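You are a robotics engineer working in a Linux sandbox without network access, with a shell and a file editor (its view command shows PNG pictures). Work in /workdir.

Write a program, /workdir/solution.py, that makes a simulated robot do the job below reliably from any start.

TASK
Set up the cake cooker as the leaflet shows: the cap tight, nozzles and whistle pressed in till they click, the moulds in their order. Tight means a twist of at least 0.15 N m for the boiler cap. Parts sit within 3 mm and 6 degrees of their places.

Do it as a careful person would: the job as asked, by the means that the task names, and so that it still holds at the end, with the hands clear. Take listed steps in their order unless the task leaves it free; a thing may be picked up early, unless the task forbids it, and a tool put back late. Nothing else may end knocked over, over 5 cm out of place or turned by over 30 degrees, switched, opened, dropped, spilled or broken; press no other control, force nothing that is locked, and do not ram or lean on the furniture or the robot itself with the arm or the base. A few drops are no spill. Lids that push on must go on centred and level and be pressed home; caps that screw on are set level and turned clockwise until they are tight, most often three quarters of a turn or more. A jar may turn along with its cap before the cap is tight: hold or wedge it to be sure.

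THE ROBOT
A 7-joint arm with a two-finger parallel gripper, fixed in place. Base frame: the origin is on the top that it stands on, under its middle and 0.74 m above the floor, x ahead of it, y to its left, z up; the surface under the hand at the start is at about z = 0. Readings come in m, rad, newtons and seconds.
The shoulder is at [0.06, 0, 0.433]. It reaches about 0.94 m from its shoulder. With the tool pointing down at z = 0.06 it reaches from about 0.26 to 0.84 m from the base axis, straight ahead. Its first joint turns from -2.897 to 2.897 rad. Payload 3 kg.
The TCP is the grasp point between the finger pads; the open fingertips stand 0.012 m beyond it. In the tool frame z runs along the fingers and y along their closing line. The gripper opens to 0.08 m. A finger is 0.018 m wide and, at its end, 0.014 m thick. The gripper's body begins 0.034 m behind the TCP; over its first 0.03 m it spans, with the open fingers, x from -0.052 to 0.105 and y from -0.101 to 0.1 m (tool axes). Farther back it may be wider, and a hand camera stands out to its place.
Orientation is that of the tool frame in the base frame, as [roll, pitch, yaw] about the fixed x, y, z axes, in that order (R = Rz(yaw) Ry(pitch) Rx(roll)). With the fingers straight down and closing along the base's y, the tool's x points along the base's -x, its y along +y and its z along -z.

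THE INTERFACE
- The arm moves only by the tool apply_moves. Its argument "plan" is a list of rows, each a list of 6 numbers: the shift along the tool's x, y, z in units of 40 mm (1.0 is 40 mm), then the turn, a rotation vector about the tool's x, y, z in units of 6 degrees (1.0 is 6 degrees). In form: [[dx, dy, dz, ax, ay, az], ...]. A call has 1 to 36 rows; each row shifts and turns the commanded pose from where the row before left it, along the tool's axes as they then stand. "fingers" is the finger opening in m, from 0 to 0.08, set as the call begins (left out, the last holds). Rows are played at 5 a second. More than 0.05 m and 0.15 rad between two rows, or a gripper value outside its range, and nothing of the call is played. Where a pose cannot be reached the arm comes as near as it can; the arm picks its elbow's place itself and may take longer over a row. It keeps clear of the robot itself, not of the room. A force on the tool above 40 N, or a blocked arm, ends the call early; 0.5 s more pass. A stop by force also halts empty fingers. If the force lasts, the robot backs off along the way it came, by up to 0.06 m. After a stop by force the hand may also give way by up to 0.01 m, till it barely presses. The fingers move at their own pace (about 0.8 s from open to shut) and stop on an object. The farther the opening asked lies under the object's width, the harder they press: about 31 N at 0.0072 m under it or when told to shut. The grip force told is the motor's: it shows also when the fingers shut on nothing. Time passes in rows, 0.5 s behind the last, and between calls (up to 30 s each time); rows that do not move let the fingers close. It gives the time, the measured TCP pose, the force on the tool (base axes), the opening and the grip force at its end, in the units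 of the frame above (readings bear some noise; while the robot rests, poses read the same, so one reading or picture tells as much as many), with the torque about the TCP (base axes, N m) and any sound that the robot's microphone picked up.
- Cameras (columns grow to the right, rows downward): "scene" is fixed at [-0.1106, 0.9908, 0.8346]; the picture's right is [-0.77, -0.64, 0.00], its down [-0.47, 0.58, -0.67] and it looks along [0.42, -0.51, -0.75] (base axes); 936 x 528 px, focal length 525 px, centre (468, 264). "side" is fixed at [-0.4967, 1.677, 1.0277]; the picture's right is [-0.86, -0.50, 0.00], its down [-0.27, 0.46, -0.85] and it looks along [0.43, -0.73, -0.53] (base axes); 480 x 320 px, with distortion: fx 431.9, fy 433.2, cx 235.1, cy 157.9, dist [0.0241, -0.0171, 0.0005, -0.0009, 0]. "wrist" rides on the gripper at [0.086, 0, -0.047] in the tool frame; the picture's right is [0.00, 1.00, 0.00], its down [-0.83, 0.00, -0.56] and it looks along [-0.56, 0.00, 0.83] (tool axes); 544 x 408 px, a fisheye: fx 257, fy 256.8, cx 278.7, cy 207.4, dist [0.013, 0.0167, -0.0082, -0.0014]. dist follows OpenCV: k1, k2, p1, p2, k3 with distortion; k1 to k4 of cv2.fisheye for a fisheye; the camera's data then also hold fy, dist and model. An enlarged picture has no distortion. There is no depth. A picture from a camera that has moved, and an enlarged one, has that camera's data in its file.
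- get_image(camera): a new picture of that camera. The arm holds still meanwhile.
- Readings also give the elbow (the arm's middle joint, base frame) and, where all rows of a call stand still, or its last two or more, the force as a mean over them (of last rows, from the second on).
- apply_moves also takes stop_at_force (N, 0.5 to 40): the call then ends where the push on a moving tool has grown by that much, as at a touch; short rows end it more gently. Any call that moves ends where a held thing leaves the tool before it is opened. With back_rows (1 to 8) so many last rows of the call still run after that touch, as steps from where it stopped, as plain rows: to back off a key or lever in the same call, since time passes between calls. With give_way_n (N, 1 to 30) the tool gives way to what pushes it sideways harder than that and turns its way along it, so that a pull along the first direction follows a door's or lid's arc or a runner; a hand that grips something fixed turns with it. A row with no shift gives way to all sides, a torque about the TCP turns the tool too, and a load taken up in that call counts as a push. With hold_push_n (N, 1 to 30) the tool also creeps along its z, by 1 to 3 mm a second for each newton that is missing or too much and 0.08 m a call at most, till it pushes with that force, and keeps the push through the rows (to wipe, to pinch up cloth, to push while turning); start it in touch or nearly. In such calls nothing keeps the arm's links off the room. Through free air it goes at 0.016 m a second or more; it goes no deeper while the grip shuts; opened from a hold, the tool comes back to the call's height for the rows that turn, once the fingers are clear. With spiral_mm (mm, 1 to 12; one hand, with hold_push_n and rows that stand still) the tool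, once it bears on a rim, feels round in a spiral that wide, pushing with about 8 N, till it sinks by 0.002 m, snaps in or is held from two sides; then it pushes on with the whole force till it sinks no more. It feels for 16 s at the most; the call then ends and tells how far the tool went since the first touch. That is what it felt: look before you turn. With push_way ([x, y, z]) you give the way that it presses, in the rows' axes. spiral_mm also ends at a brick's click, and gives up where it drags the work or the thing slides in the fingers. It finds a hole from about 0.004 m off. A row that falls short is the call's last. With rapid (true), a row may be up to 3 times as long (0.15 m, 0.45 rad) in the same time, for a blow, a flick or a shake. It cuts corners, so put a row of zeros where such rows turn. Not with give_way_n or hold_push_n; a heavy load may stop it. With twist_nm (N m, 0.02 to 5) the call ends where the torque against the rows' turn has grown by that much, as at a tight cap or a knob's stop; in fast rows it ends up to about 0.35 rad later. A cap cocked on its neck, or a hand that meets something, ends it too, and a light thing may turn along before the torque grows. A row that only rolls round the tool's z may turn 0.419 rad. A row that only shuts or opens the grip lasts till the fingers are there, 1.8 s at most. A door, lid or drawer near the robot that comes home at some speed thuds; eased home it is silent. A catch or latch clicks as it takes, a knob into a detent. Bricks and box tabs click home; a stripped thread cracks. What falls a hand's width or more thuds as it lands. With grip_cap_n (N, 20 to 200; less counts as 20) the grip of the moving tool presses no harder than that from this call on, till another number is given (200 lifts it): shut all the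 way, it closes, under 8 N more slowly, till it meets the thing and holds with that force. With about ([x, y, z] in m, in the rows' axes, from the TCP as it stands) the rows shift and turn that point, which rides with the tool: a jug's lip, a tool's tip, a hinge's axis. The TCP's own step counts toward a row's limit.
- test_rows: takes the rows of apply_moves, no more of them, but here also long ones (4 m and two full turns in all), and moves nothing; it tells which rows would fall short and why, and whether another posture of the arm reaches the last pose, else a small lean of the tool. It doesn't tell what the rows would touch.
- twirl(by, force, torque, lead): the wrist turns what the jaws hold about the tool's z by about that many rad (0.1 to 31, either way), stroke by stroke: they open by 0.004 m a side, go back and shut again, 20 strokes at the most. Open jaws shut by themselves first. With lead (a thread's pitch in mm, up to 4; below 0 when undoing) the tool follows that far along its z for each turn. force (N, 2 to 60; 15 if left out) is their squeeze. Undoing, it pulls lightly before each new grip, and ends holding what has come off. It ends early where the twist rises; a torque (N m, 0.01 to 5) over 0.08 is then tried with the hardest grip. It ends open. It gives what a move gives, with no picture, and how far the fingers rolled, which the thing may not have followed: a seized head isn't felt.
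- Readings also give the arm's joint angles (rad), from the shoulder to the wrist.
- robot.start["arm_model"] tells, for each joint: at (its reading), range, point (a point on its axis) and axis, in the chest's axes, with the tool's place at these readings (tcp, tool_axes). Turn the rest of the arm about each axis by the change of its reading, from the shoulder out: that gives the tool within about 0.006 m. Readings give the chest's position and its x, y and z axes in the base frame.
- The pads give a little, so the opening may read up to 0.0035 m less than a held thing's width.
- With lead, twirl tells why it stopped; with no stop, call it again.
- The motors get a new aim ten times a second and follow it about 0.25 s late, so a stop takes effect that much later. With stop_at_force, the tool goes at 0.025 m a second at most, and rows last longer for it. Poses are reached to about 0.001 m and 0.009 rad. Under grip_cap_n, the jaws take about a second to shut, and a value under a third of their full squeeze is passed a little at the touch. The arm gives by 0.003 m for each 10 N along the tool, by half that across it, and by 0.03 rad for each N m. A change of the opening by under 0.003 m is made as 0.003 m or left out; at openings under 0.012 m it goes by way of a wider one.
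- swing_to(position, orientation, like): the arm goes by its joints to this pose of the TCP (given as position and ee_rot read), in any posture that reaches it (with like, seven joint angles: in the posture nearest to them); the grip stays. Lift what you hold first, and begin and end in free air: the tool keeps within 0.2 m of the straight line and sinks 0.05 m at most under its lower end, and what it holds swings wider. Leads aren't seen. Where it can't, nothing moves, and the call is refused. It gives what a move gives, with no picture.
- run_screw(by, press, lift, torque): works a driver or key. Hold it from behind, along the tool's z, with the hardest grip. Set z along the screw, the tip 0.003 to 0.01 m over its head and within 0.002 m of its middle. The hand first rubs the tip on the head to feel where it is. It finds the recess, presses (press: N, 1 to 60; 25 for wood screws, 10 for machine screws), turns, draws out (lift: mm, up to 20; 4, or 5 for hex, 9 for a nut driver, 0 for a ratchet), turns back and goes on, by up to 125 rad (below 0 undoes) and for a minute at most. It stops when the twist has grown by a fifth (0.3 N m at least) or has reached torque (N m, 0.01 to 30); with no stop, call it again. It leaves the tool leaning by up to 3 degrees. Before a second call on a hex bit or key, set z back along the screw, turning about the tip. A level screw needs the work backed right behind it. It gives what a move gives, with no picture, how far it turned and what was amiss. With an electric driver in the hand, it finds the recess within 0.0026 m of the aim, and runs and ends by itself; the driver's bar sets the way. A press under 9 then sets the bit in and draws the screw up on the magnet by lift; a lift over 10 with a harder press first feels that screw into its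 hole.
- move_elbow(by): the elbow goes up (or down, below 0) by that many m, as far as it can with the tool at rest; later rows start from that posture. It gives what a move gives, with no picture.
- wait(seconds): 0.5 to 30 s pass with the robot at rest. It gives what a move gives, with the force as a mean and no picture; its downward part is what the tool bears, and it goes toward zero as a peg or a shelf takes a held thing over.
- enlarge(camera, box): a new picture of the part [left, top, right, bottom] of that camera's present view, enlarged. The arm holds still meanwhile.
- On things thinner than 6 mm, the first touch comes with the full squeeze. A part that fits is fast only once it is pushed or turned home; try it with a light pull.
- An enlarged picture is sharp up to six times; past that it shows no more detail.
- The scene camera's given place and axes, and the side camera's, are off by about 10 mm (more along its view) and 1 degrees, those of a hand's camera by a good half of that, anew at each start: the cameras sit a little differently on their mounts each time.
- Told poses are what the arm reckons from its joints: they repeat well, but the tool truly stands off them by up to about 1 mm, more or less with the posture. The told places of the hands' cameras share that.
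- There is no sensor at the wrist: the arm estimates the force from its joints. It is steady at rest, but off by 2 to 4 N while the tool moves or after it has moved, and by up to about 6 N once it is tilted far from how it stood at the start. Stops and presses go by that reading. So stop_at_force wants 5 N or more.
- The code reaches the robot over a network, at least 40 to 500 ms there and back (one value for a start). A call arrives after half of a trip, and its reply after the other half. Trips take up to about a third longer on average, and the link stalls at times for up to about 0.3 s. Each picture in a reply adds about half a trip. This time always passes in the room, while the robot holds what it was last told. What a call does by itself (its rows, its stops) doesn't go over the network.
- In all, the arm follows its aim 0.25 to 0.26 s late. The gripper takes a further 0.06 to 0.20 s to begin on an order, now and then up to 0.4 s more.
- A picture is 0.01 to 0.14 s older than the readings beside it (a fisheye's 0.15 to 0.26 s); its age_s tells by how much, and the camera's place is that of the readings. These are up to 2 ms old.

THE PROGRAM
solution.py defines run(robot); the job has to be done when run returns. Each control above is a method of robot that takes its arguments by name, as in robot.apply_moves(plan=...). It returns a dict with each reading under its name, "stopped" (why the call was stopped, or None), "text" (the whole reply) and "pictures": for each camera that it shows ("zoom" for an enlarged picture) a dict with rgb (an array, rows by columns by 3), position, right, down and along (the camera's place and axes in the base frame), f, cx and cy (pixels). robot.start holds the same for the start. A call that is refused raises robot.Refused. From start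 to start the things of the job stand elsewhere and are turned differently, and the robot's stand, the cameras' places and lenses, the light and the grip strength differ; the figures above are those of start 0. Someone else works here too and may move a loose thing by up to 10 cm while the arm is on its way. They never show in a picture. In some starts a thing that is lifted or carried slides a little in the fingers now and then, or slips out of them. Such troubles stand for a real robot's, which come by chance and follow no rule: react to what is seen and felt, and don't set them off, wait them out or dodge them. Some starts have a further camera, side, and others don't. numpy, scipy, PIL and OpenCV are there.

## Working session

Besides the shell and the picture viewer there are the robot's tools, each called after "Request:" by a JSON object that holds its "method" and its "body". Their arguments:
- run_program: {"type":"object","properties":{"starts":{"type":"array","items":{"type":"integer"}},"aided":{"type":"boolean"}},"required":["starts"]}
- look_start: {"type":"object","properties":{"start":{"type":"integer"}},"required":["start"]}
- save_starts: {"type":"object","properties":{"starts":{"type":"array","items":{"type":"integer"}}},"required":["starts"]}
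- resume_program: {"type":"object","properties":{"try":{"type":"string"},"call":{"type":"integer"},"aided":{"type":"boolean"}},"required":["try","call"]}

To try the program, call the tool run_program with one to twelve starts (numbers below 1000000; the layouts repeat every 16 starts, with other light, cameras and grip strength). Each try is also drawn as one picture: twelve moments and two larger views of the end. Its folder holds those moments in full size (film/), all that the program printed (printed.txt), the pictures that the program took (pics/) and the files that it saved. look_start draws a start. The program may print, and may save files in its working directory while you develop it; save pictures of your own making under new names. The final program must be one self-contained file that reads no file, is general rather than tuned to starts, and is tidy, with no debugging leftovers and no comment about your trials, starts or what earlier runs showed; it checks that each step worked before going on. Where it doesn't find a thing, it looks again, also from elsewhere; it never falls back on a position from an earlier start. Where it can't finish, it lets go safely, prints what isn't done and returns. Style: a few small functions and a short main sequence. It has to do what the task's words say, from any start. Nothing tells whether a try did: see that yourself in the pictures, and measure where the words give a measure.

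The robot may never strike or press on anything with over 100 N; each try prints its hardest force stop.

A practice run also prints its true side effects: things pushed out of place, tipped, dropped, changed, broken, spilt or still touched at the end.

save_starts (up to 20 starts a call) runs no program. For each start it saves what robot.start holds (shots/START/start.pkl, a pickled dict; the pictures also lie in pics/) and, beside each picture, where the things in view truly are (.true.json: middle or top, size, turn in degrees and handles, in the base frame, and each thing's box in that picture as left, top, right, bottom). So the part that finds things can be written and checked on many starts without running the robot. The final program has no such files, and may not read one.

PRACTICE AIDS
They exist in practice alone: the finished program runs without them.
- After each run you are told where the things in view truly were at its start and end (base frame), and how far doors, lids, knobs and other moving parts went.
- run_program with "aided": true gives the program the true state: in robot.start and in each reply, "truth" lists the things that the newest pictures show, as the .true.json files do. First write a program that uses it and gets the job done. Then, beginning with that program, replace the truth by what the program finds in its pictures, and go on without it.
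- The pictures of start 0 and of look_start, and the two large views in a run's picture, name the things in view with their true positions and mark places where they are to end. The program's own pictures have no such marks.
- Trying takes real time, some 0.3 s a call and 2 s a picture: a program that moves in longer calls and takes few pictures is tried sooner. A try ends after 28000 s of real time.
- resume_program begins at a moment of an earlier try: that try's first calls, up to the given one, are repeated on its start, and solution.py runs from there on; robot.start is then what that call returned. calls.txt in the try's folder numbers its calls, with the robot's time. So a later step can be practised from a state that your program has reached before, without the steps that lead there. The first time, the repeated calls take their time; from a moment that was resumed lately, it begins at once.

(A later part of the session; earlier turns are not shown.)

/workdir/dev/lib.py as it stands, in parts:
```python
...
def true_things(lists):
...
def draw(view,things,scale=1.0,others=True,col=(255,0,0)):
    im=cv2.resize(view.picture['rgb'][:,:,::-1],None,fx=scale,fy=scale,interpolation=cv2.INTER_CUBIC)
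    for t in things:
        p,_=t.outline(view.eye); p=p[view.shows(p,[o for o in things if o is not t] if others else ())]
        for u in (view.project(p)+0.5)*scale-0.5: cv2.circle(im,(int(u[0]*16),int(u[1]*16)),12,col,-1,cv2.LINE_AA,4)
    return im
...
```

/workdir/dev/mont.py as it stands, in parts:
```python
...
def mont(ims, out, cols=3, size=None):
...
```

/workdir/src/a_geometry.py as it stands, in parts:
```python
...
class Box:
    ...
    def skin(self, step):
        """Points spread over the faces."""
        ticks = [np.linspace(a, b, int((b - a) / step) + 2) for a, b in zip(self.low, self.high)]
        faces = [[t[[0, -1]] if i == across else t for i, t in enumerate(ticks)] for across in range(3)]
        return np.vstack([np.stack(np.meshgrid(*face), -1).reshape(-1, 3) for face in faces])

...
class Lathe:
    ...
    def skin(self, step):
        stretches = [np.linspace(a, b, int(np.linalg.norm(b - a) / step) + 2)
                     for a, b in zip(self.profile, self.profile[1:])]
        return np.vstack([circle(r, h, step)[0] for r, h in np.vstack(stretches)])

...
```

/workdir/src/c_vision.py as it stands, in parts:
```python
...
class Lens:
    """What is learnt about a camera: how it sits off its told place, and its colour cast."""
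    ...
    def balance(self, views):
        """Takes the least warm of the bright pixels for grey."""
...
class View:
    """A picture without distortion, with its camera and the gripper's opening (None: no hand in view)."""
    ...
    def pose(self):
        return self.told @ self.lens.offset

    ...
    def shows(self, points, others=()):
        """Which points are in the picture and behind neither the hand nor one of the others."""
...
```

```bash
cd /workdir && cat src/e_arm.py src/f_table.py
```

```text
# ---------------------------------------------------------------- the arm

SHOULDER = np.array([0.06, 0, 0.433])
DOWN = np.diag([-1.0, 1.0, -1.0])
MID_SPIN = -0.785
STILL = [0.0] * 6


def polar(pose, spin_near=MID_SPIN):
    """A tool pose as the arm has it: bearing, radius, height, lean (two values) and the last joint's spin."""
    x, y, _ = pose.p - SHOULDER
    bearing = np.arctan2(y, x)
    axes = turn(-bearing * UP) @ pose.R
    lean = unit(np.cross(-UP, axes[:, 2])) * np.radians(angle_between(-UP, axes[:, 2]))
    level = turn(-lean) @ axes @ DOWN
    spin = spin_near + (np.pi - np.arctan2(level[1, 0], level[0, 0]) - spin_near) % (2 * np.pi) - np.pi
    return np.array([bearing, np.hypot(x, y), pose.p[2], lean[0], lean[1], spin])


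def from_polar(bearing, radius, height, lean_x, lean_y, spin):
    place = SHOULDER * [1, 1, 0] + radius * heading(bearing) + height * UP
    return Pose(place, turn(bearing * UP) @ turn([lean_x, lean_y, 0]) @ turn(-spin * UP) @ DOWN)


def rows_along(poses, step=0.045, sweep=0.14):
    """The rows that lead through the poses in straight lines."""
    rows = []
    for start, end in zip(poses, poses[1:]):
        change = start.inverse() @ end
        spin = Rotation.from_matrix(change.R).as_rotvec()
        count = int(max(np.linalg.norm(change.p) / step, np.linalg.norm(spin) / sweep)) + 1
        rows += [[*map(float, change.p @ turn(spin * i / count) / count / 0.04), *map(float, np.degrees(spin) / count / 6)]
                 for i in range(count)]
    return rows


def strain(pose):
    """How awkward a tool pose is for the arm: 0 when easy, infinite when out of the question."""
    lean_x, lean_y, spin = polar(pose)[3:]
    wrist = pose.p - 0.21 * pose.axis - SHOULDER
    shares = np.array([(0.34 - np.hypot(*wrist[:2])) / 0.085, (np.linalg.norm(wrist) - 0.73) / 0.068,
                       (abs(spin - MID_SPIN) - 2.2) / 0.85, np.hypot(lean_x, lean_y) / 1.15])
    return np.inf if shares.max() > 1 else 3 * np.sum(np.maximum(shares, 0) ** 3)


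def viewpoint(target, distance, spin):
    """A tool pose from which the hand camera sees target, well above the fingers."""
    bearing, sight = polar(Pose(target, DOWN))[0], np.array([-0.33, 0, 0.944])
    axes = from_polar(bearing, 0, 0, 0, 0, np.radians(spin)).R
    place = polar(Pose(target - axes @ (distance * sight + CAMERA.p), axes))
    place[1] = np.clip(place[1], 0.36, 0.7)
    pose = from_polar(*place)
    for _ in range(3):
        pose = Pose(pose.p, turn(np.cross(pose.R @ sight, unit(target - pose.out(CAMERA.p)))) @ pose.R)
    return pose


class Arm:
    """The robot's controls, with its latest readings."""

    def __init__(self, robot):
        self.robot, self.sounds = robot, ""
        self.note(robot.start)

    def note(self, reply):
        self.pose = Pose(reply["position"], Rotation.from_euler("xyz", reply["ee_rot"]).as_matrix())
        self.opening, self.spin = reply["gripper_width"], reply["joint angles"][6]
        self.sounds += str(reply.get("heard", ""))
        self.reply = reply

    def play(self, rows, **options):
        """Plays rows; tells whether a stop that was asked for has ended them."""
        for first in range(0, len(rows), 36):
            self.note(self.robot.apply_moves(plan=rows[first:first + 36], **options))
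            log('play', len(rows), options, self.reply)
            stop = self.reply["stopped"] or next((key for key in self.reply if "out of reach" in key), None)
            if stop and "asked" not in stop:
                raise Trouble(stop)
            if stop:
                return True
        return False

    def move(self, *poses, **options):
        self.play(rows_along([self.pose, *poses]) + [STILL], **options)

    def settle(self, pose):
        """Goes to a pose nearby, and makes up for what the arm falls short."""
        for _ in range(3):
            self.play(rows_along([self.pose, pose], 0.015, 0.05) + [STILL] * 2)
            if np.linalg.norm(self.pose.p - pose.p) < 0.5 * MM:
                return

    def feel(self, *poses, force, step=5 * MM):
        """Goes slowly through the poses; tells whether a touch has stopped it."""
        return self.play(rows_along([self.pose, *poses], step), stop_at_force=force)

    def fingers(self, opening):
        self.play([STILL] * 3, fingers=float(np.clip(opening, 0, 0.08)))

    def reaches(self, poses):
        try:
            return "would fall short" not in self.robot.test_rows(plan=rows_along([self.pose, *poses], 9, 9))
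        except self.robot.Refused:
            return False

    def swing(self, pose):
        """Goes to a pose in free air by the joints, into the plainest posture."""
        bearing, *_, spin = polar(pose)
        try:
            self.note(self.robot.swing_to(position=pose.p.tolist(), like=[bearing, 0, 0, 2.2, 0, 0.8, spin],
                                          orientation=Rotation.from_matrix(pose.R).as_euler("xyz").tolist()))
        except self.robot.Refused as refusal:
            raise Trouble(str(refusal)) from refusal

    def picture(self, point, radius):
        """An enlarged picture of the ball with that radius about point."""
        fisheye, spot = self.robot.start["pictures"]["wrist"], (self.pose @ CAMERA).into(point)
        size = np.array(fisheye["rgb"].shape[1::-1])
        half = fisheye["f"] * np.clip(radius / np.linalg.norm(spot), 0.18, 0.62)
        middle = [fisheye["cx"], fisheye["cy"]] + fisheye["f"] * np.arccos(unit(spot)[2]) * unit(spot[:2])
        middle = np.clip(middle, half, size - half)
        box = np.r_[middle - half, middle + half].astype(int).tolist()
        return self.robot.enlarge(camera="wrist", box=box)["pictures"]["zoom"]


# ---------------------------------------------------------------- keeping clear of things

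FINGERTIP, HALF_FINGER, PLAY = 12 * MM, 9 * MM, 10 * MM


@functools.cache
def hand_points(opening_mm):
    return np.vstack([box.skin(7 * MM) for box in HAND + finger_boxes(opening_mm)])


class Terrain:
    """How high things stand at each place. What clears it also clears it when lifted straight up."""
    CELL = 2 * MM

    def __init__(self, things, spare=None):
        points = np.vstack([thing.skin(3 * MM) for thing in [ROBOT_STAND, *things]])
        if spare is not None:
            points = points[np.linalg.norm((points - spare)[:, :2], axis=1) > 15 * MM]
        size = (MAP_SIZE / self.CELL).astype(int)
        columns, rows = np.clip(np.round((points[:, :2] - MAP_CORNER) / self.CELL).astype(int), 0, size - 1).T
        self.top = np.zeros(size[::-1], np.float32)
        np.maximum.at(self.top, (rows, columns), points[:, 2])
        self.widened = {}

    def headroom(self, points, margin):
        """How high each point is over all that stands within margin (mm) of its place."""
        if margin not in self.widened:
            disc = cv2.getStructuringElement(cv2.MORPH_ELLIPSE, (margin + 1, margin + 1))
            self.widened[margin] = cv2.dilate(self.top, disc)
        return points[:, 2] - sample(self.widened[margin], (points[:, :2] - MAP_CORNER) / self.CELL, cv2.INTER_NEAREST)

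    def crowding(self, pose, opening):
        """How tight a squeeze it is for the hand: 0 with room to spare, infinite if it doesn't fit."""
        hand = hand_points(round(opening / MM))
        points, tips = pose.out(hand), hand[:, 2] > -10 * MM
        cost = np.inf
        for margin, next_cost in ((2, 5), (4, 2), (6, 0.8), (10, 0.3), (14, 0)):
            if (self.headroom(points, margin) < np.where(tips, 1.5, margin) * MM).any():
                break
            cost = next_cost
        return cost

    def route(self, start, end, load, spin=MID_SPIN):
        """Poses that lead up from start, across at a height where load (tool frame) clears all, and down to end."""
        a, b = polar(start, spin), polar(end)
        way = np.linspace(a, b, int(np.abs((b - a) / [0.25, 0.1, 1, 0.3, 0.3, 0.5]).max()) + 2)
        cruise = 0
        for values in np.linspace(a, b, 4 * len(way)):
            points = from_polar(*values).out(load)
            cruise = max(cruise, values[2] + 0.02 - min(self.headroom(points, 24).min(), points[:, 2].min() - 0.1))
        way[:, 2] = np.maximum(way[:, 2], cruise)
        return [from_polar(*values) for values in way] + [end]


# ---------------------------------------------------------------- choosing a grip

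def grips(kind):
    """The ways to hold a part, leaning about the fingers' closing line: (cost, tool pose in the part's frame)."""
    lowest = HOLDS[kind][1] * MM
    for degrees, shallow in itertools.product((0, 10, 20, 30, 40, 50, 60, 75, 90), (0, 4 * MM)):
        for lean in {np.radians(degrees), -np.radians(degrees)}:
            axes = turn([0, lean, 0]) @ DOWN
            height = lowest + (FINGERTIP - shallow) * np.cos(lean) + HALF_FINGER * abs(np.sin(lean))
            yield lean ** 2 + shallow / (4 * MM), Pose(height * UP - shallow * axes[:, 2], axes)


def backed_off(pose):
    """The pose from which the fingers slide over a part: as nearly above as their closing line allows."""
    return pose.shifted(0.025 * unit(UP - pose.R[2, 1] * pose.R[:, 1]))


def hand_poses(poses, grip, terrain, opening):
    """The best tool poses, with their costs, that have this grip on a part at one of the poses."""
    options = []
    for pose, around in itertools.product(poses, np.radians(np.arange(0, 360, 10))):
        tool = Pose(pose.p, frame_about(pose.axis, UP) @ turn(around * UP)) @ grip
        cost = strain(tool) + 3 * tool.R[2, 1] ** 2
        if cost < np.inf:
            cost += terrain.crowding(tool, opening)
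        if cost < np.inf and abs(tool.R[2, 1]) > 0.05:
            cost += terrain.crowding(backed_off(tool), opening)
        if cost < np.inf:
            options.append((cost, tool))
    return sorted(options, key=lambda option: option[0])[:4]


def plan_transfer(arm, part, goals, others):
    """Tool poses for taking part and for giving it up at one of the goals, with one and the same grip."""
    terrain, opening = Terrain(others, goals[0].p), HOLDS[part.kind][0] * MM + PLAY
    plans = []
    for cost, grip in grips(part.kind):
        if len(plans) > 30 and cost > sorted(plan[0] for plan in plans)[30]:
            continue
        takes = hand_poses([part.pose], grip, terrain, opening)
        gives = hand_poses(goals, grip, terrain, opening) if takes else []
        plans += [(cost + a + b + 0.05 * abs(polar(take)[5] - polar(give)[5]), take, give)
                  for (a, take), (b, give) in itertools.product(takes, gives)]
    hand = hand_points(round(opening / MM))

    @functools.cache
    def way_to(take):
        way = terrain.route(arm.pose, take, hand, arm.spin)
        return way if arm.reaches(way) else None

    for cost, take, give in sorted(plans, key=lambda plan: plan[0])[:80]:
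        load = np.vstack([hand, take.into(part.skin(7 * MM))])
        if way_to(take) and arm.reaches(way_to(take) + terrain.route(take, give.shifted(0.03 * UP), load) + [give]):
            log('plan', part.kind, round(cost, 2), polar(take).round(2), polar(give).round(2), 'best', round(min(p[0] for p in plans), 2))
            return take, give
    return None


def plan_stroke(arm, cap, others):
    """The tool poses of the easiest clockwise quarter turn of the cap."""
    terrain, opening = Terrain(others, cap.p), HOLDS["cap"][0] * MM + PLAY
    strokes = []
    for cost, grip in grips("cap"):
        ring = [Pose(cap.p - THREAD_LENGTH * UP, turn(-around * UP)) @ grip for around in np.radians(np.arange(0, 360, 15))]
        costs = [strain(tool) + terrain.crowding(tool, opening) for tool in ring]
        strokes += [(cost + max((costs * 2)[first:first + 7]), (ring * 2)[first:first + 7]) for first in range(24)]
    for cost, stroke in sorted(strokes, key=lambda option: option[0])[:60]:
        way = terrain.route(arm.pose, stroke[0], hand_points(round(opening / MM)), arm.spin)
        if cost < np.inf and arm.reaches(way + stroke):
            log('stroke', round(cost, 2), polar(stroke[0]).round(2), polar(stroke[-1]).round(2))
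            return [pose.shifted(THREAD_LENGTH * UP) for pose in stroke]
    raise Trouble("there is no room for turning the cap")


# ---------------------------------------------------------------- keeping track of the table

class Table:
    """What is known of the things on the table, and the looking that keeps it up to date."""

    def __init__(self, arm):
        self.arm, self.lens = arm, Lens()
        self.furnishings, self.loose, self.mounted = {}, [], {}
        self.held = self.taken_at = None

    @property
    def boiler(self):
        """The boiler together with the parts that are on it."""
        return Thing("boiler", Group(BOILER.members + list(self.mounted.values()), BOILER.paint),
                     self.furnishings["boiler"].pose)

    def things(self, but=None):
        fixed = [self.boiler if kind == "boiler" else thing for kind, thing in self.furnishings.items() if kind != but]
        return fixed + [part for part in self.loose if part is not but]

    def screens(self, but=None):
        """The things that may hide others."""
        return [thing for thing in self.things(but) if thing.kind not in ("board", "tray")]

    def goal(self, step):
        return Pose(self.furnishings["boiler"].pose.out(np.r_[step.place, step.height] * MM), np.eye(3))

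    def mount(self, step, pose):
        self.mounted[step] = Thing(step.kind, SHAPES[step.kind], self.furnishings["boiler"].pose.inverse() @ pose)

    def look(self, point, radius):
        return View(self.arm.picture(point, radius), self.lens, self.arm.opening)

    def way_to(self, pose):
        load = hand_points(round(self.arm.opening / MM))
        if self.held:
            load = np.vstack([load, self.held.skin(7 * MM)])
        return Terrain(self.things()).route(self.arm.pose, pose, load, self.arm.spin)

    def travel(self, pose):
        way = self.way_to(pose)
        for leg in (way[:1], way[1:-1], way[-1:]):
            if np.linalg.norm(leg[-1].p - self.arm.pose.p) > 2 * MM or len(leg) > 1:
                self.arm.move(*leg)

    def views_of(self, target, distance, spins):
        """Pictures of the place about target, from those of several sides that the arm reaches."""
        views = []
        for spin in sorted(spins, reverse=bool(self.arm.spin > MID_SPIN)):
            pose = viewpoint(target, distance, spin)
            if self.arm.reaches(self.way_to(pose)):
                self.travel(pose)
                views.append(self.look(target, 0.6 * distance))
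        return views

    def sweep(self, bearings):
        """Pictures from high up, which need no knowledge of the table."""
        views = []
        for bearing in bearings:
            target = SHOULDER * [1, 1, 0] + 0.45 * heading(bearing)
            self.arm.swing(viewpoint(target, 0.47, -150))
            self.arm.play([STILL])
            views.append(self.look(target, 0.3))
        return views

    def find_again(self, kind, views):
        thing = find_furnishing(kind, views, self.screens(kind))
        log(kind, thing.pose.p.round(4), np.degrees(np.arctan2(thing.pose.R[1, 0], thing.pose.R[0, 0])).round(1), round(belief(thing, views, self.screens(kind)), 2))
        if belief(thing, views, self.screens(kind)) > 0.25:
            self.furnishings[kind] = thing

    def first_look(self):
        """Finds the large things, learns how the camera sits, and then finds the parts."""
        scene, views = self.arm.robot.start["pictures"]["scene"], []
        centre = polar(Pose(scene["position"] - scene["along"] * scene["position"][2] / scene["along"][2], DOWN))[0]
        self.arm.fingers(0.08)
        for bearings in (centre + np.array([-0.8, -0.2, 0.4]), np.linspace(1.8, -1.8, 7)):
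            views += self.sweep(bearings)
            self.lens.balance(views)
            for reaches in ((25, 15, 8, 4, 3, 2), (8, 4, 2, 1.5)):
                calibrate([find_furnishing("boiler", views)], views, reaches)
            for kind in FURNISHINGS:
                self.find_again(kind, views)
            if len(self.furnishings) == len(FURNISHINGS):
                break
        else:
            raise Trouble(f"can't find the {lacking(list(FURNISHINGS), self.furnishings.values())[0]}")
        for kind, distance, spins in (("board", 0.32, (-170, -50, 70)), ("boiler", 0.26, (-170, -80, 10, 90)),
                                      ("tray", 0.33, (-170, -20))):
            views += self.views_of(self.furnishings[kind].middle * [1, 1, 1.5], distance, spins)
        boiler, board = calibrate([self.furnishings["boiler"], self.furnishings["board"]], views, (5, 3, 2, 1.5, 1, 1))
        self.furnishings.update(boiler=boiler, board=board)
        log('lens', (self.lens.offset.p / MM).round(1), np.degrees(Rotation.from_matrix(self.lens.offset.R).as_rotvec()).round(2), boiler.pose.p.round(4))
        self.take_stock(views)

    def take_stock(self, views):
        """Forgets the parts that the pictures don't bear out, and looks in them for those that lack."""
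        save('stock', self, views)
        self.loose = [part for part in self.loose if not refuted(part, views, self.screens(part))]
        needed = lacking([step.kind for step in STEPS if step not in self.mounted], self.loose)
        found = find_parts(needed, views, self.things())
        self.loose += found
        for part in found: log('found', part.kind, part.middle.round(4), round(part.tilt), round(part.score, 2))
        if len(found) < len(needed): log('LACKING', lacking(needed, found))

    def look_about(self, place):
        """Looks at a place from several sides, and brings all that is known of it up to date."""
        self.arm.fingers(0.08)
        views = self.views_of(place * [1, 1, 0] + 0.04 * UP, 0.32, (-170, -50, 70))
        if not views:
            return
        self.track_boiler(views, (10, 5, 3, 2, 1))
        for kind, thing in self.furnishings.items():
            if refuted(self.boiler if kind == "boiler" else thing, views, self.screens(kind), 0.2):
                self.find_again(kind, views)
        for step in [step for step in self.mounted if not step.fastening]:
            self.verify(step, views)
        self.take_stock(views)

    def verify(self, step, views):
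        """Takes a part off the list of mounted ones if the pictures show that it isn't in its place."""
        kept = self.mounted.pop(step)
        part, screens = kept.at(self.goal(step)), self.screens()
        seen = fit(part, views, screens, HELD, (4, 2, 1.5, 1, 1))
        log('verify', step.kind, ((seen.pose.p - part.pose.p) / MM).round(1), round(seen.tilt, 1), round(belief(seen, views, screens), 2), round(exposure(part, views, screens), 2))
        if belief(seen, views, screens) > 0.5 and exposure(part, views, screens) > 0.5 and not in_place(seen, part.pose):
            self.loose.append(seen)
        elif not refuted(seen, views, screens):
            self.mounted[step] = kept

    def track_boiler(self, views, reaches, held=()):
        screens = self.screens("boiler") + list(held)
        boiler = fit(self.boiler, views, screens, ON_TABLE, reaches)
        log('boiler', ((boiler.pose.p - self.boiler.pose.p) / MM).round(2), round(belief(boiler, views, screens), 2))
        if belief(boiler, views, screens) < 0.35:
            return False
        self.furnishings["boiler"] = self.furnishings["boiler"].at(boiler.pose)
        return True

    def next_part(self, kind):
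        """A loose part of that kind; searches the table for one where none is known."""
        tray, board, boiler = (self.furnishings[name].pose for name in ("tray", "board", "boiler"))
        places = [board.p, boiler.p, tray.p] + [pose.p + 0.2 * heading(bearing) for pose in (board, tray)
                                                for bearing in np.arange(4) * np.pi / 2]
        while not any(part.kind == kind for part in self.loose):
            if not places:
                raise Lost(f"can't find a {kind}")
            self.look_about(places.pop(0))
        return min((part for part in self.loose if part.kind == kind), key=lambda part: np.linalg.norm(part.middle - boiler.p))

    def examine(self, part, screens, slack=RESTING):
        """The part as a close picture shows it, or None if it isn't about there."""
        view = self.look(part.middle, part.shape.reach + 0.025)
        seen = fit(part, [view], screens, slack)
        if belief(seen, [view], screens) < 0.5:
            wide = fit(part, [view], screens, slack, (15, 6, 3, 2, 1.5, 1, 0.7))
            seen = max(seen, wide, key=lambda thing: belief(thing, [view], screens))
        save('examine', self, [view], part, seen, screens)
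        log('examine', part.kind, ((seen.middle - part.middle) / MM).round(2), 'tilt', round(part.tilt, 1), round(seen.tilt, 1), 'belief', round(belief(seen, [view], screens), 2))
        return seen if belief(seen, [view], screens) > 0.35 else None


def exposure(thing, views, screens):
    """In how many whole pictures thing shows, all told."""
    return sum(likeness(thing, view, screens)[1] ** 2 for view in views)


def refuted(thing, views, screens, least=0.4):
    return exposure(thing, views, screens) > 0.5 and belief(fit(thing, views, screens, LEVEL, (3, 2)), views, screens) < least


def in_place(part, goal):
    return np.linalg.norm(part.pose.p - goal.p) < 3 * MM and part.tilt < 5
```

```bash
cd /workdir && cat src/g_task.py dev/log.py dev/lib.py dev/build.sh probes/survey.py dev/t4.py dev/t5.py dev/t6.py
```

```text
# ---------------------------------------------------------------- handling the parts

def carried(tool, start, end):
    """The tool pose that goes with a part from one pose to another, without turning about the part's axis."""
    spin = Rotation.align_vectors(end.axis, start.axis)[0].as_matrix()
    return Pose(end.p + spin @ (tool.p - start.p), spin @ tool.R)


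def approach(table, part, goals):
    """Brings the open hand over part, looks at it closely, and gives the tool poses for taking and giving it."""
    for _ in range(3):
        plan = plan_transfer(table.arm, part, goals, table.things(part))
        if plan is None:
            raise Trouble(f"no grip on the {part.kind} fits")
        take, give = plan
        table.arm.fingers(HOLDS[part.kind][0] * MM + PLAY)
        table.travel(backed_off(take).shifted(0.04 * UP))
        seen = table.examine(part, table.screens(part), RESTING if part.tilt > 5 else LEVEL)
        table.loose.remove(part)
        if seen is None:
            raise Trouble(f"the {part.kind} isn't where it was")
        table.loose.append(seen)
        if np.linalg.norm(seen.middle - part.middle) < 4 * MM and angle_between(seen.pose.axis, part.pose.axis) < 6:
            return seen, carried(take, part.pose, seen.pose), give
        part = seen
    raise Trouble(f"the {part.kind} doesn't keep its place")


def check_grip(arm, kind):
    if not -4 * MM < arm.opening - HOLDS[kind][0] * MM < 2.5 * MM:
        raise Trouble(f"the {kind} isn't in the fingers as it should be")


def reach_down(arm, pose):
    """Slides the open fingers over a part, ready to stop at a touch."""
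    arm.move(backed_off(pose))
    arm.settle(backed_off(pose))
    if arm.feel(pose, force=8) and np.linalg.norm(arm.pose.p - pose.p) > 3 * MM:
        raise Trouble("the hand meets something")
    arm.settle(pose)


def pick_up(table, part, take):
    arm = table.arm
    reach_down(arm, take)
    arm.fingers(0)
    table.loose.remove(part)
    check_grip(arm, part.kind)
    table.held, table.taken_at = part.at(arm.pose.inverse() @ part.pose), arm.pose
    arm.play(rows_along([arm.pose, arm.pose.shifted(0.03 * UP)], 0.01))
    check_grip(arm, part.kind)


def let_go(table):
    arm = table.arm
    arm.fingers(arm.opening + PLAY)
    table.held = None
    arm.move(backed_off(arm.pose), backed_off(arm.pose).shifted(0.035 * UP))


def put_down(table, pose):
    """Lowers the held part till it bears, about at that tool pose, and lets go of it."""
    table.travel(pose.shifted(0.035 * UP))
    table.arm.feel(pose.shifted(-6 * MM * UP), force=6, step=3 * MM)
    let_go(table)


def line_up(table, step):
    """Looks at the held part and the boiler; gives the tool pose that has the part in its place."""
    arm = table.arm
    check_grip(arm, step.kind)
    seen = table.examine(table.held.at(arm.pose @ table.held.pose), [], HELD)
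    if seen is None:
        raise Trouble(f"can't see how the {step.kind} sits in the fingers")
    table.held = seen.at(arm.pose.inverse() @ seen.pose)
    view = table.look(table.furnishings["boiler"].pose.out(np.r_[step.place, SOCKET_TOP] * MM), 0.1)
    save('boiler', table, [view], table.boiler, table.boiler, [seen])
    if not table.track_boiler([view], (6, 3, 2, 1.5, 1, 1), [seen]):
        raise Trouble("the boiler isn't where it was")
    return carried(arm.pose, seen.pose, table.goal(step))


def lower_into_place(arm, step, home):
    """Lowers the held part till it bears, and presses it in if it is to click; tells whether it is home."""
    depth = step.depth * MM
    arm.settle(home.shifted((depth + 4 * MM) * UP))
    arm.sounds = ""
    arm.feel(home.shifted(-5 * MM * UP), force=7, step=2 * MM)
    log('lowered', ((arm.pose.p - home.p) / MM).round(1))
    for force in (25, 33):
        if step.fastening == "click" and not arm.sounds and arm.pose.p[2] - home.p[2] < depth + 2 * MM:
            arm.feel(Pose(arm.pose.p, home.R).shifted((home.p[2] - arm.pose.p[2] - 0.012) * UP), force=force, step=1.5 * MM)
            log('pressed', ((arm.pose.p - home.p) / MM).round(1), arm.sounds)
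    return arm.pose.p[2] - home.p[2] < 3.5 * MM and (bool(arm.sounds) or step.fastening != "click")


def put_in_place(table, step, give):
    arm, hover = table.arm, (step.depth + 16) * MM * UP
    table.travel(give.shifted(hover + 0.025 * UP))
    for _ in range(7):
        home = line_up(table, step)
        if np.linalg.norm(home.p + hover - arm.pose.p) < 5 * MM and lower_into_place(arm, step, home):
            return let_go(table)
        arm.move(home.shifted(hover))
    raise Trouble(f"the {step.kind} doesn't go into its place")


def tighten(table, step):
    """Turns the cap down stroke by stroke, till two strokes running have met the twist at once."""
    arm, opening = table.arm, HOLDS["cap"][0] * MM + PLAY
    stroke, turned, firm = plan_stroke(arm, table.goal(step), table.things()), 0.0, 0

    def sunk(pose, turns):
        return pose.shifted(-min(turns * THREAD_PITCH, THREAD_LENGTH) * UP)

    table.travel(backed_off(stroke[0]))
    reach_down(arm, stroke[0])
    while turned < 3.5:
        arm.fingers(0)
        check_grip(arm, "cap")
        start = arm.pose
        way = [sunk(pose, turned + i / 24) for i, pose in enumerate(stroke)]
        stopped = arm.play(rows_along([start, *way[1:]], sweep=0.03 if firm else 0.1), twist_nm=TIGHT_TWIST)
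        gained = Rotation.from_matrix(start.R.T @ arm.pose.R).magnitude() / (2 * np.pi)
        turned, firm = turned + gained, (firm + 1 if stopped and (gained < 0.1 or not firm) else int(stopped))
        log('stroke', stopped, round(gained * 360), round(turned, 2), firm, arm.reply['torque'], arm.reply['grip_force'], arm.reply['stopped'])
        if firm >= 2 and turned > 1.5:
            let_go(table)
            return table.mount(step, sunk(table.goal(step), turned))
        if firm >= 4:
            break
        arm.fingers(opening)
        arm.move(*[sunk(pose, turned) for pose in stroke[:int(gained * 24) + 1][::-1]])
        arm.settle(sunk(stroke[0], turned))
    raise Trouble("the cap doesn't get tight")


def carry_out(table, step):
    part, take, give = approach(table, table.next_part(step.kind), [table.goal(step)])
    pick_up(table, part, take)
    put_in_place(table, step, give)
    if step.fastening == "thread":
        tighten(table, step)
        return table.look_about(table.boiler.middle)
    seen = table.examine(part.at(table.goal(step)), table.screens(), HELD)
    table.mount(step, table.goal(step))
    if seen is None or not in_place(seen, table.goal(step)):
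        raise Trouble(f"the {step.kind} doesn't seem to sit well")


def free_hand(table):
    """Puts back what is still in the fingers, and lifts the hand clear."""
    table.arm.play([STILL])
    if table.held and table.arm.opening > 5 * MM:
        put_down(table, table.taken_at)
    else:
        let_go(table)


def assemble(table):
    """Works through the steps, and looks again after every setback and at the end."""
    doubts, setbacks = [], 0
    while doubts or len(table.mounted) < len(STEPS):
        try:
            if doubts:
                free_hand(table)
                table.look_about(doubts[-1])
                doubts.pop()
                continue
            step = next(step for step in STEPS if step not in table.mounted)
            log('STEP', step.kind, 't', table.arm.reply['t'], 'cpu', round(time.process_time()))
            carry_out(table, step)
            if len(table.mounted) == len(STEPS):
                table.look_about(table.boiler.middle)
        except Trouble as trouble:
            log('TROUBLE', trouble, table.arm.pose.p.round(3), 't', table.arm.reply['t'])
            setbacks += 1
            if setbacks > 20 or isinstance(trouble, Lost):
                raise
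            doubts = [table.arm.pose.p]


def run(robot):
    table = Table(Arm(robot))
    try:
        table.first_look()
        assemble(table)
    except Trouble as trouble:
        print(f"Gave up: {trouble}. Not done:", ", ".join(step.kind for step in STEPS if step not in table.mounted))
        with contextlib.suppress(Trouble):
            free_hand(table)
    else:
        print("The cake cooker is set up.")


import pickle, time
_LOG = None
def say(*a):
    global _LOG
    _LOG = _LOG or open('log.txt', 'w')
    print(*a, file=_LOG, flush=True)
def log(*a):
    if a[0] == 'play':
        r = a[3]
        extra = {k: str(v)[:70] for k, v in r.items() if k not in ('t', 'position', 'ee_rot', 'wrist_force', 'torque', 'gripper_width', 'grip_force', 'text', 'pictures', 'truth', 'joint angles', 'elbow', 'chest position', 'chest axes', 'stops so far', 'mean force') and v and not k.startswith(('joints allow', 'stopped in'))}
        say(f"      . t={r['t']} n={a[1]} {a[2] or ''} p={r['position']} F={r['wrist_force']} T={r['torque']} w={r['gripper_width']} q={np.round(r['joint angles'], 1).tolist()}", extra or '')
    else:
        say('  ', *a)
        if a[0] == 'TROUBLE': print(*a)


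def flat(t):
    extra = [(m.kind, m.pose.p, m.pose.R) for m in t.shape.members[7:]] if t.kind == 'boiler' else None
    return (t.kind, t.pose.p, t.pose.R, extra)
def save(tag, table, views, before=None, after=None, screens=()):
    save.n = getattr(save, 'n', 0) + 1
    d = dict(tag=tag, lens=(table.lens.offset.p, table.lens.offset.R, table.lens.gains), views=[(v.picture, v.opening) for v in views],
             things=[flat(t) for t in table.things()], before=before and flat(before), after=after and flat(after), screens=[flat(t) for t in screens], tool=(table.arm.pose.p, table.arm.pose.R), truth=getattr(table.arm, 'truth', None))
    say('   dump', save.n, tag)
    pickle.dump(d, open(f'd{save.n:03d}_{tag}.pkl', 'wb'))


def _picture(self, point, radius, old=Arm.picture):
    class Spy:
        start = self.robot.start
        def enlarge(_, **k):
            r = robot.enlarge(**k)
            r['pictures']['zoom']['truth'] = r.get('truth')
            return r
    robot, self.robot = self.robot, Spy()
    try:
        return old(self, point, radius)
    finally:
        self.robot = robot
Arm.picture = _picture
import glob, pickle, json, sys, time, os
sys.path.insert(0,'/workdir/dev')
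exec(''.join(open(f).read() for f in sorted(glob.glob('/workdir/src/*.py'))))
from mont import mont
NAMES={'boiler cap':'cap','cake pusher':'pusher','bamboo whistle':'whistle','steam nozzle':'nozzle','mould lid':'lid','green bamboo mould':'green mould','pink bamboo mould':'pink mould','yellow bamboo mould':'yellow mould'}
RIGS={'cake boiler':('boiler',BOILER),'nozzle board':('board',BOARD),'mould tray':('tray',TRAY),'cake cooker leaflet':('leaflet',LEAFLET)}
def true_things(lists):
    seen={}
    for l in lists:
        for t in l or []: seen[(t['name'],tuple(np.round(t['centre'],2)))]=t
    out=[]
    for t in seen.values():
        c=np.array(t['centre']); Rz=turn(UP*np.radians(t['yaw']))
        if t['name'] in RIGS:
            k,sh=RIGS[t['name']]; p=c*[1,1,0]
            if k=='leaflet': p=p-Rz[:,1]*0.0965
            th=Thing(k,sh,Pose(p,Rz))
        elif t['name'] in NAMES:
            k=NAMES[t['name']]; th=Thing(k,SHAPES[k],Pose(c-SHAPES[k].middle,np.eye(3)))
        else: continue
        th.true_tilt=t['tilt']; out.append(th)
    return out
def draw(view,things,scale=1.0,others=True,col=(255,0,0)):
    im=cv2.resize(view.picture['rgb'][:,:,::-1],None,fx=scale,fy=scale,interpolation=cv2.INTER_CUBIC)
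    for t in things:
        p,_=t.outline(view.eye); p=p[view.shows(p,[o for o in things if o is not t] if others else ())]
        for u in (view.project(p)+0.5)*scale-0.5: cv2.circle(im,(int(u[0]*16),int(u[1]*16)),12,col,-1,cv2.LINE_AA,4)
    return im
def load_survey(f):
    D=pickle.load(open(f,'rb')); lens=Lens(); views=[View(v['zoom'],lens,0.08) for v in D['views']]; lens.balance(views)
    s=int(f.split('start')[1].split('/')[0])%16
    tr=[D['start'].get('truth')]+[v['truth'] for v in D['views']]+[json.load(open(g))['things'] for g in glob.glob(f'/workdir/shots/{s}/pics/*.true.json')]
    return D,views,true_things(tr)
def load_cal(f):
    D,views,T=load_survey(f); p,R,fs=pickle.load(open('/workdir/dev/cal.pkl','rb'))[f]; views[0].lens.offset=Pose(p,R)
    return D,views,T,[Thing(k,FURNISHINGS[k],Pose(p,R)) for k,p,R in fs]
def unflat(f):
    k,p,R,extra=f
    sh=Group(BOILER.members+[Thing(a,SHAPES[a],Pose(b,c)) for a,b,c in extra],BOILER.paint) if k=='boiler' else FURNISHINGS.get(k) or SHAPES[k]
    return Thing(k,sh,Pose(p,R))
def load_dump(f):
    d=pickle.load(open(f,'rb')); lens=Lens(); lens.offset=Pose(*d['lens'][:2]); lens.gains=d['lens'][2]
    d['views']=[View(p,lens,o) for p,o in d['views']]
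    for k in ('things','screens'): d[k]=[unflat(t) for t in d[k]]
    for k in ('before','after'): d[k]=d[k] and unflat(d[k])
    d['tool']=Pose(*d['tool'])
    return d
def log(*a): pass
def save(*a): pass
def crops(views,point,things=(),half=0.06,size=330):
    out=[]
    for v in views:
        if not v.inside(v.project(point)) or v.pose.into(point)[2]<0.03: continue
        r=half/MM*v.pixels_per_mm(point); k=size/2/r
        im=draw(v,things,k); c=(v.project(point)*k).astype(int); P=size
        out.append(np.pad(im,((P,P),(P,P),(0,0)))[c[1]+P-size//2:c[1]+P+size//2,c[0]+P-size//2:c[0]+P+size//2])
    return out
cd /workdir; cat src/*.py dev/log.py $1 > solution.py; python3 -m pyflakes solution.py 2>/dev/null; python3 -c "import solution"

def run(robot):
    table = Table(Arm(robot))
    table.first_look()
    for kind in ('board', 'tray'):
        table.look_about(table.furnishings[kind].middle)
    print(len(table.loose))
exec(open('/workdir/dev/lib.py').read())
ims=[]
def yaw(t): return np.degrees(np.arctan2(t.pose.R[1,0],t.pose.R[0,0]))
def err(g,T):
    t=[t for t in T if t.kind==g.kind]
    if not t: return '?'
    return f"{((g.pose.p-t[0].pose.p)/MM).round(1)} {(yaw(g)-yaw(t[0])+180)%360-180:.1f}"
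for f in sorted(glob.glob('/workdir/runs/006*/survey.pkl')):
    D,views,T=load_survey(f); t0=time.time(); lens=views[0].lens
    for r in ((25,15,8,4,3,2),(4,2,1.5,1,1)):
        b=find_furnishing('boiler',views); e0=err(b,T); b,=calibrate([b],views,r)
        print('  ',e0,'->',err(b,T),(lens.offset.p/MM).round(1),np.degrees(Rotation.from_matrix(lens.offset.R).as_rotvec()).round(2),round(belief(b,views),2),round(time.time()-t0,1))
    found=[b]
    for k in ('leaflet','board','tray'):
        g=find_furnishing(k,views,found[:2]); print('     ',k,err(g,T),round(belief(g,views,found[:2]),2),round(time.time()-t0,1)); found.append(g)
    ims.append(draw(views[2],found))
mont(ims,'/workdir/dev/m.png',4,450)
exec(open('/workdir/dev/lib.py').read())
ims=[]
W=['cap','whistle','pusher']+['nozzle']*3+['green mould','pink mould','yellow mould']+['lid']*3
for f in sorted(glob.glob('/workdir/runs/006*/survey.pkl')):
    D,views,T,F=load_cal(f); t0=time.time()
    P=find_parts(W,views,F); line=f'{f[-20:-11]} {time.time()-t0:.0f}s n={len(P)} '
    for p in P:
        c=[t for t in T if t.kind==p.kind]; t=min(c,key=lambda t:np.linalg.norm(t.middle-p.middle))
        sc=[s for s,q in find_parts.candidates if q is p][0]
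        line+=f'{p.kind[:3]} {sc:.2f} {np.linalg.norm(t.middle-p.middle)/MM:.0f}'+(f' {p.tilt:.0f}/{t.true_tilt}' if t.true_tilt or p.tilt>1 else '')+'; '
    print(line)
    print('      rejected:',[(q.kind[:3],round(float(s),2),int(q.tilt),int(min(np.linalg.norm(q.middle-p.middle) for p in P)/MM)) for s,q in sorted(find_parts.candidates,key=lambda c:-c[0]) if q not in P and not any(q.kind==p.kind and angle_between(q.pose.axis,p.pose.axis)<8 and np.linalg.norm(q.middle-p.middle)<0.005 for p in P)][:7])
    ims.append(draw(views[4],F[:2]+P,1.5)[250:,:])
mont(ims,'/workdir/dev/m.png',2)
# offline plan check with true places, no test_rows
exec(open('/workdir/dev/lib.py').read())
def log(*a): print('   ',*a)
class A:
    pose=from_polar(0.7,0.5,0.3,0,0,-0.8); spin=-0.8
    def reaches(s,p): return True
for s in map(int,sys.argv[1:]):
    T=true_things([json.load(open(g))['things'] for g in glob.glob(f'/workdir/shots/{s}/pics/*.true.json')])
    F=[t for t in T if t.kind in FURNISHINGS]; P=[t for t in T if t.kind in SHAPES]; b=[t for t in F if t.kind=='boiler'][0]
    print(s,[t.kind for t in F])
    for st in STEPS:
        p=min([p for p in P if p.kind==st.kind],key=lambda p:np.linalg.norm(p.middle-b.middle)); P.remove(p)
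        goal=Pose(b.pose.out(np.r_[st.place,st.height]*MM),np.eye(3)); t0=time.time()
        r=plan_transfer(A(),p,[goal],F+P)
        if r is None: print('   NO',st.kind)
        F.append(p.at(goal))
    print(round(time.time()-t0,1))
```

```bash
cd /workdir && ls runs | tr '\n' ' '; ls runs/015_start43 runs/015_start43/pics runs/015_start37 runs/014_start2 | head -120 | tr '\n' ' '; cat dev/mont.py; du -sh runs; df -h . | tail -1
```

```text
002_start0 003_start0 004_start0 005_start3 006_start16 006_start18 006_start23 006_start24 006_start25 006_start28 006_start29 006_start36 007_start0 008_start0 009_start0 010_start0 011_start0 012_start0 013_start0 014_start1 014_start2 014_start3 014_start4 015_start34 015_start37 015_start38 015_start39 015_start40 015_start41 015_start42 015_start43 015_start44 015_start45 015_start46 015_start47 runs/014_start2: calls.txt d001_stock.pkl d002_examine.pkl d003_examine.pkl d004_boiler.pkl d005_examine.pkl d006_boiler.pkl d007_stock.pkl d008_examine.pkl d009_examine.pkl d010_boiler.pkl d011_examine.pkl d012_boiler.pkl d013_examine.pkl d014_examine.pkl d015_examine.pkl d016_boiler.pkl d017_examine.pkl d018_boiler.pkl d019_examine.pkl d020_examine.pkl d021_examine.pkl d022_boiler.pkl d023_examine.pkl d024_boiler.pkl d025_examine.pkl d026_examine.pkl d027_examine.pkl d028_boiler.pkl d029_examine.pkl d030_boiler.pkl d031_examine.pkl d032_stock.pkl d033_stock.pkl d034_stock.pkl d035_stock.pkl d036_stock.pkl d037_stock.pkl d038_stock.pkl d039_stock.pkl d040_stock.pkl d041_stock.pkl d042_stock.pkl film film.png pics printed.txt solution.py  runs/015_start37: calls.txt d001_stock.pkl d002_stock.pkl film film.png log.txt pics printed.txt solution.py  runs/015_start43: calls.txt film film.png log.txt pics printed.txt solution.py  runs/015_start43/pics: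 000_scene.json 000_scene.png 000_side.json 000_side.png 000_wrist.json 000_wrist.png 005_zoom.json 005_zoom.png 008_zoom.json 008_zoom.png 012_zoom.json 012_zoom.png 016_zoom.json 016_zoom.png 020_zoom.json 020_zoom.png 023_zoom.json 023_zoom.png 027_zoom.json 027_zoom.png 030_zoom.json 030_zoom.png 034_zoom.json 034_zoom.png 037_zoom.json 037_zoom.png import sys, cv2, numpy as np
def mont(ims, out, cols=3, size=None):
    ims=[cv2.imread(i) if isinstance(i,str) else i for i in ims]
    if size: ims=[cv2.resize(i,None,fx=size/max(i.shape[:2]),fy=size/max(i.shape[:2]),interpolation=cv2.INTER_AREA) for i in ims]
    h=max(i.shape[0] for i in ims); w=max(i.shape[1] for i in ims)
    rows=(len(ims)+cols-1)//cols
    M=np.zeros((rows*h,cols*w,3),np.uint8)
    for k,i in enumerate(ims):
        M[k//cols*h:k//cols*h+i.shape[0],k%cols*w:k%cols*w+i.shape[1]]=i
    cv2.imwrite(out,M)
if __name__=='__main__':
    mont(sys.argv[4:],sys.argv[1],int(sys.argv[2]),int(sys.argv[3]) or None)
1.3G	runs
/dev/vda        252G  2.7G   79G   4% /
```

```bash
cd /workdir && cat runs/015_start43/pics/005_zoom.json | head -40 | tr -d ' \n'; echo; cat > dev/data.py <<'EOF'
exec(open('/workdir/dev/lib.py').read())
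def layout_truth(s):
    return true_things([json.load(open(g))['things'] for g in glob.glob(f'/workdir/shots/{s%16}/pics/*.true.json')])
def pics_views(folder,lens):
    out=[]
    for g in sorted(glob.glob(folder+'/pics/*_zoom.json')):
        j=json.load(open(g)); j={k:np.array(v) if isinstance(v,list) else v for k,v in j.items()}
        j['rgb']=cv2.imread(g[:-5]+'.png')[:,:,::-1].copy(); out.append(View(j,lens,0.08))
    return out
FOLDERS=sorted(glob.glob('/workdir/runs/014_*')+glob.glob('/workdir/runs/015_*'))
def start_of(f): return int(f.split('start')[1].split('/')[0])
EOF
cat > dev/v6.py <<'EOF'
exec(open('/workdir/dev/data.py').read())
ims=[]
for f in FOLDERS:
    lens=Lens(); V=pics_views(f,lens)[:3]; T=layout_truth(start_of(f))
    b=[t for t in T if t.kind=='board']
    if not b: print(f,'no board'); continue
    b=b[0]
    sh=[v.shows(b.skin(0.03)).mean() for v in V]
    v=V[int(np.argmax(sh))]
    im=draw(v,[b],0.5); cv2.putText(im,str(start_of(f)),(5,25),0,0.8,(0,0,255),2); ims.append(im)
    print(start_of(f),b.pose.p.round(2),np.round(sh,2))
mont(ims,'/workdir/dev/m.png',4,400)
EOF
python3 dev/v6.py
```

```text
{"position":[0.6467,-0.0618,0.4435],"right":[-0.4755,-0.8798,-0.0001],"down":[-0.7275,0.3932,0.5622],"along":[-0.4945,0.2674,-0.8271],"f":287.6,"cx":272.3,"cy":372.9,"age_s":0.22}
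1 [0.31 0.6  0.  ] [0.85 0.8  0.35]
/workdir/runs/014_start2 no board
/workdir/runs/014_start3 no board
/workdir/runs/014_start4 no board
/workdir/runs/015_start34 no board
/workdir/runs/015_start37 no board
38 [0.31 0.55 0.  ] [0.57 0.97 0.99]
/workdir/runs/015_start39 no board
/workdir/runs/015_start40 no board
/workdir/runs/015_start41 no board
42 [0.31 0.5  0.  ] [0.47 0.73 1.  ]
43 [0.3 0.6 0. ] [0.51 0.85 0.84]
44 [0.57 0.13 0.  ] [0.62 0.97 1.  ]
/workdir/runs/015_start45 no board
46 [0.31 0.5  0.  ] [0.64 1.   1.  ]
47 [0.31 0.6  0.  ] [0.54 0.83 0.8 ]
```

```bash
cd /workdir && python3 - <<'EOF'
import json,glob,collections
for s in range(16):
    c=collections.OrderedDict()
    for g in glob.glob(f'shots/{s}/pics/*.true.json'):
        for t in json.load(open(g))['things']: c[(t['name'],tuple(round(x,2) for x in t['centre']))]=t
    print(s,[(k[0],k[1][:2],round(t['yaw'])) for k,t in c.items() if 'board' in k[0] or 'tray' in k[0] or 'cake boiler'==k[0] or 'leaflet' in k[0]], len(c), sorted(set(k[0] for k in c if not any(w in k[0] for w in ('board','tray','boiler','leaflet','mould','nozzle','whistle','pusher')))))
EOF
grep -h board runs/015_*/log.txt | head -30
```

```text
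0 [('cake boiler', (0.27, 0.41), -90)] 13 []
1 [('cake boiler', (0.28, 0.32), -89), ('nozzle board', (0.31, 0.6), -90)] 14 []
2 [('cake boiler', (0.29, 0.37), -93)] 13 []
3 [('cake boiler', (0.27, 0.31), -90), ('cake cooker leaflet', (0.58, 0.34), -91), ('mould tray', (0.31, 0.02), -90)] 15 []
4 [('cake boiler', (0.28, 0.3), -90), ('cake cooker leaflet', (0.58, 0.29), -89)] 14 []
5 [('cake boiler', (0.28, 0.31), -85)] 13 []
6 [('cake boiler', (0.27, 0.25), -96), ('nozzle board', (0.31, 0.55), -90), ('cake cooker leaflet', (0.58, 0.31), -89)] 15 []
7 [('cake boiler', (0.27, 0.31), -90), ('cake cooker leaflet', (0.58, 0.28), -91), ('mould tray', (0.31, 0.02), -90)] 15 []
8 [('cake boiler', (0.27, 0.27), -169), ('mould tray', (0.31, -0.03), -90), ('cake cooker leaflet', (0.57, 0.26), -90)] 15 []
9 [('cake boiler', (0.28, 0.34), 10), ('mould tray', (0.31, 0.02), -90), ('cake cooker leaflet', (0.57, 0.31), -90)] 15 []
10 [('cake boiler', (0.32, 0.21), -90), ('cake cooker leaflet', (0.58, 0.22), -91), ('nozzle board', (0.31, 0.5), -90)] 15 []
11 [('cake boiler', (0.27, 0.31), -90), ('cake cooker leaflet', (0.57, 0.3), -90), ('mould tray', (0.31, 0.02), -90), ('nozzle board', (0.3, 0.6), -91)] 16 []
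12 [('cake boiler', (0.35, -0.06), -66), ('cake cooker leaflet', (0.55, -0.25), -135), ('nozzle board', (0.57, 0.13), -135)] 15 []
13 [('cake boiler', (0.27, 0.31), -90), ('mould tray', (0.31, 0.02), -90), ('cake cooker leaflet', (0.57, 0.39), -88)] 15 []
14 [('cake boiler', (0.32, 0.21), -73), ('nozzle board', (0.31, 0.5), -90), ('cake cooker leaflet', (0.58, 0.23), -90)] 15 []
15 [('cake boiler', (0.29, 0.32), -88), ('nozzle board', (0.31, 0.6), -90)] 14 []
   board [ 0.3091  0.65   -0.    ] -89.9 0.49
   board [ 0.2873  0.595  -0.    ] -92.4 0.5
   board [ 0.312   0.5461 -0.    ] -90.1 0.49
   board [ 0.3099  0.5998 -0.    ] -89.9 0.67
   board [ 0.2952  0.5372 -0.    ] -90.3 0.62
   board [ 0.305   0.5985 -0.    ] -89.7 0.58
   board [ 0.3068  0.4947 -0.    ] -89.8 0.44
   board [ 0.3986  0.709  -0.    ] 130.5 0.2
   board [0.295  0.6011 0.    ] 0.4 0.17
   board [0.4699 0.324  0.    ] 129.6 0.12
   board [ 0.4451  0.1423 -0.    ] -48.6 0.13
   board [ 0.291   0.5962 -0.    ] -95.7 0.56
   board [ 0.3087  0.5004 -0.    ] -89.8 0.57
   board [ 0.3107  0.5973 -0.    ] -90.2 0.51
```

```bash
cd /workdir && cat > dev/v6.py <<'EOF'
exec(open('/workdir/dev/data.py').read())
ims=[]
for f in FOLDERS:
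    lens=Lens(); V=pics_views(f,lens)[:3]; lens.balance(V)
    v=V[2] if start_of(f)!=44 else V[2]
    im=draw(v,[],0.6); cv2.putText(im,str(start_of(f)),(5,25),0,0.8,(0,0,255),2); ims.append(im)
mont(ims,'/workdir/dev/m.png',4,400)
EOF
python3 dev/v6.py
```

```text
(no output)
```

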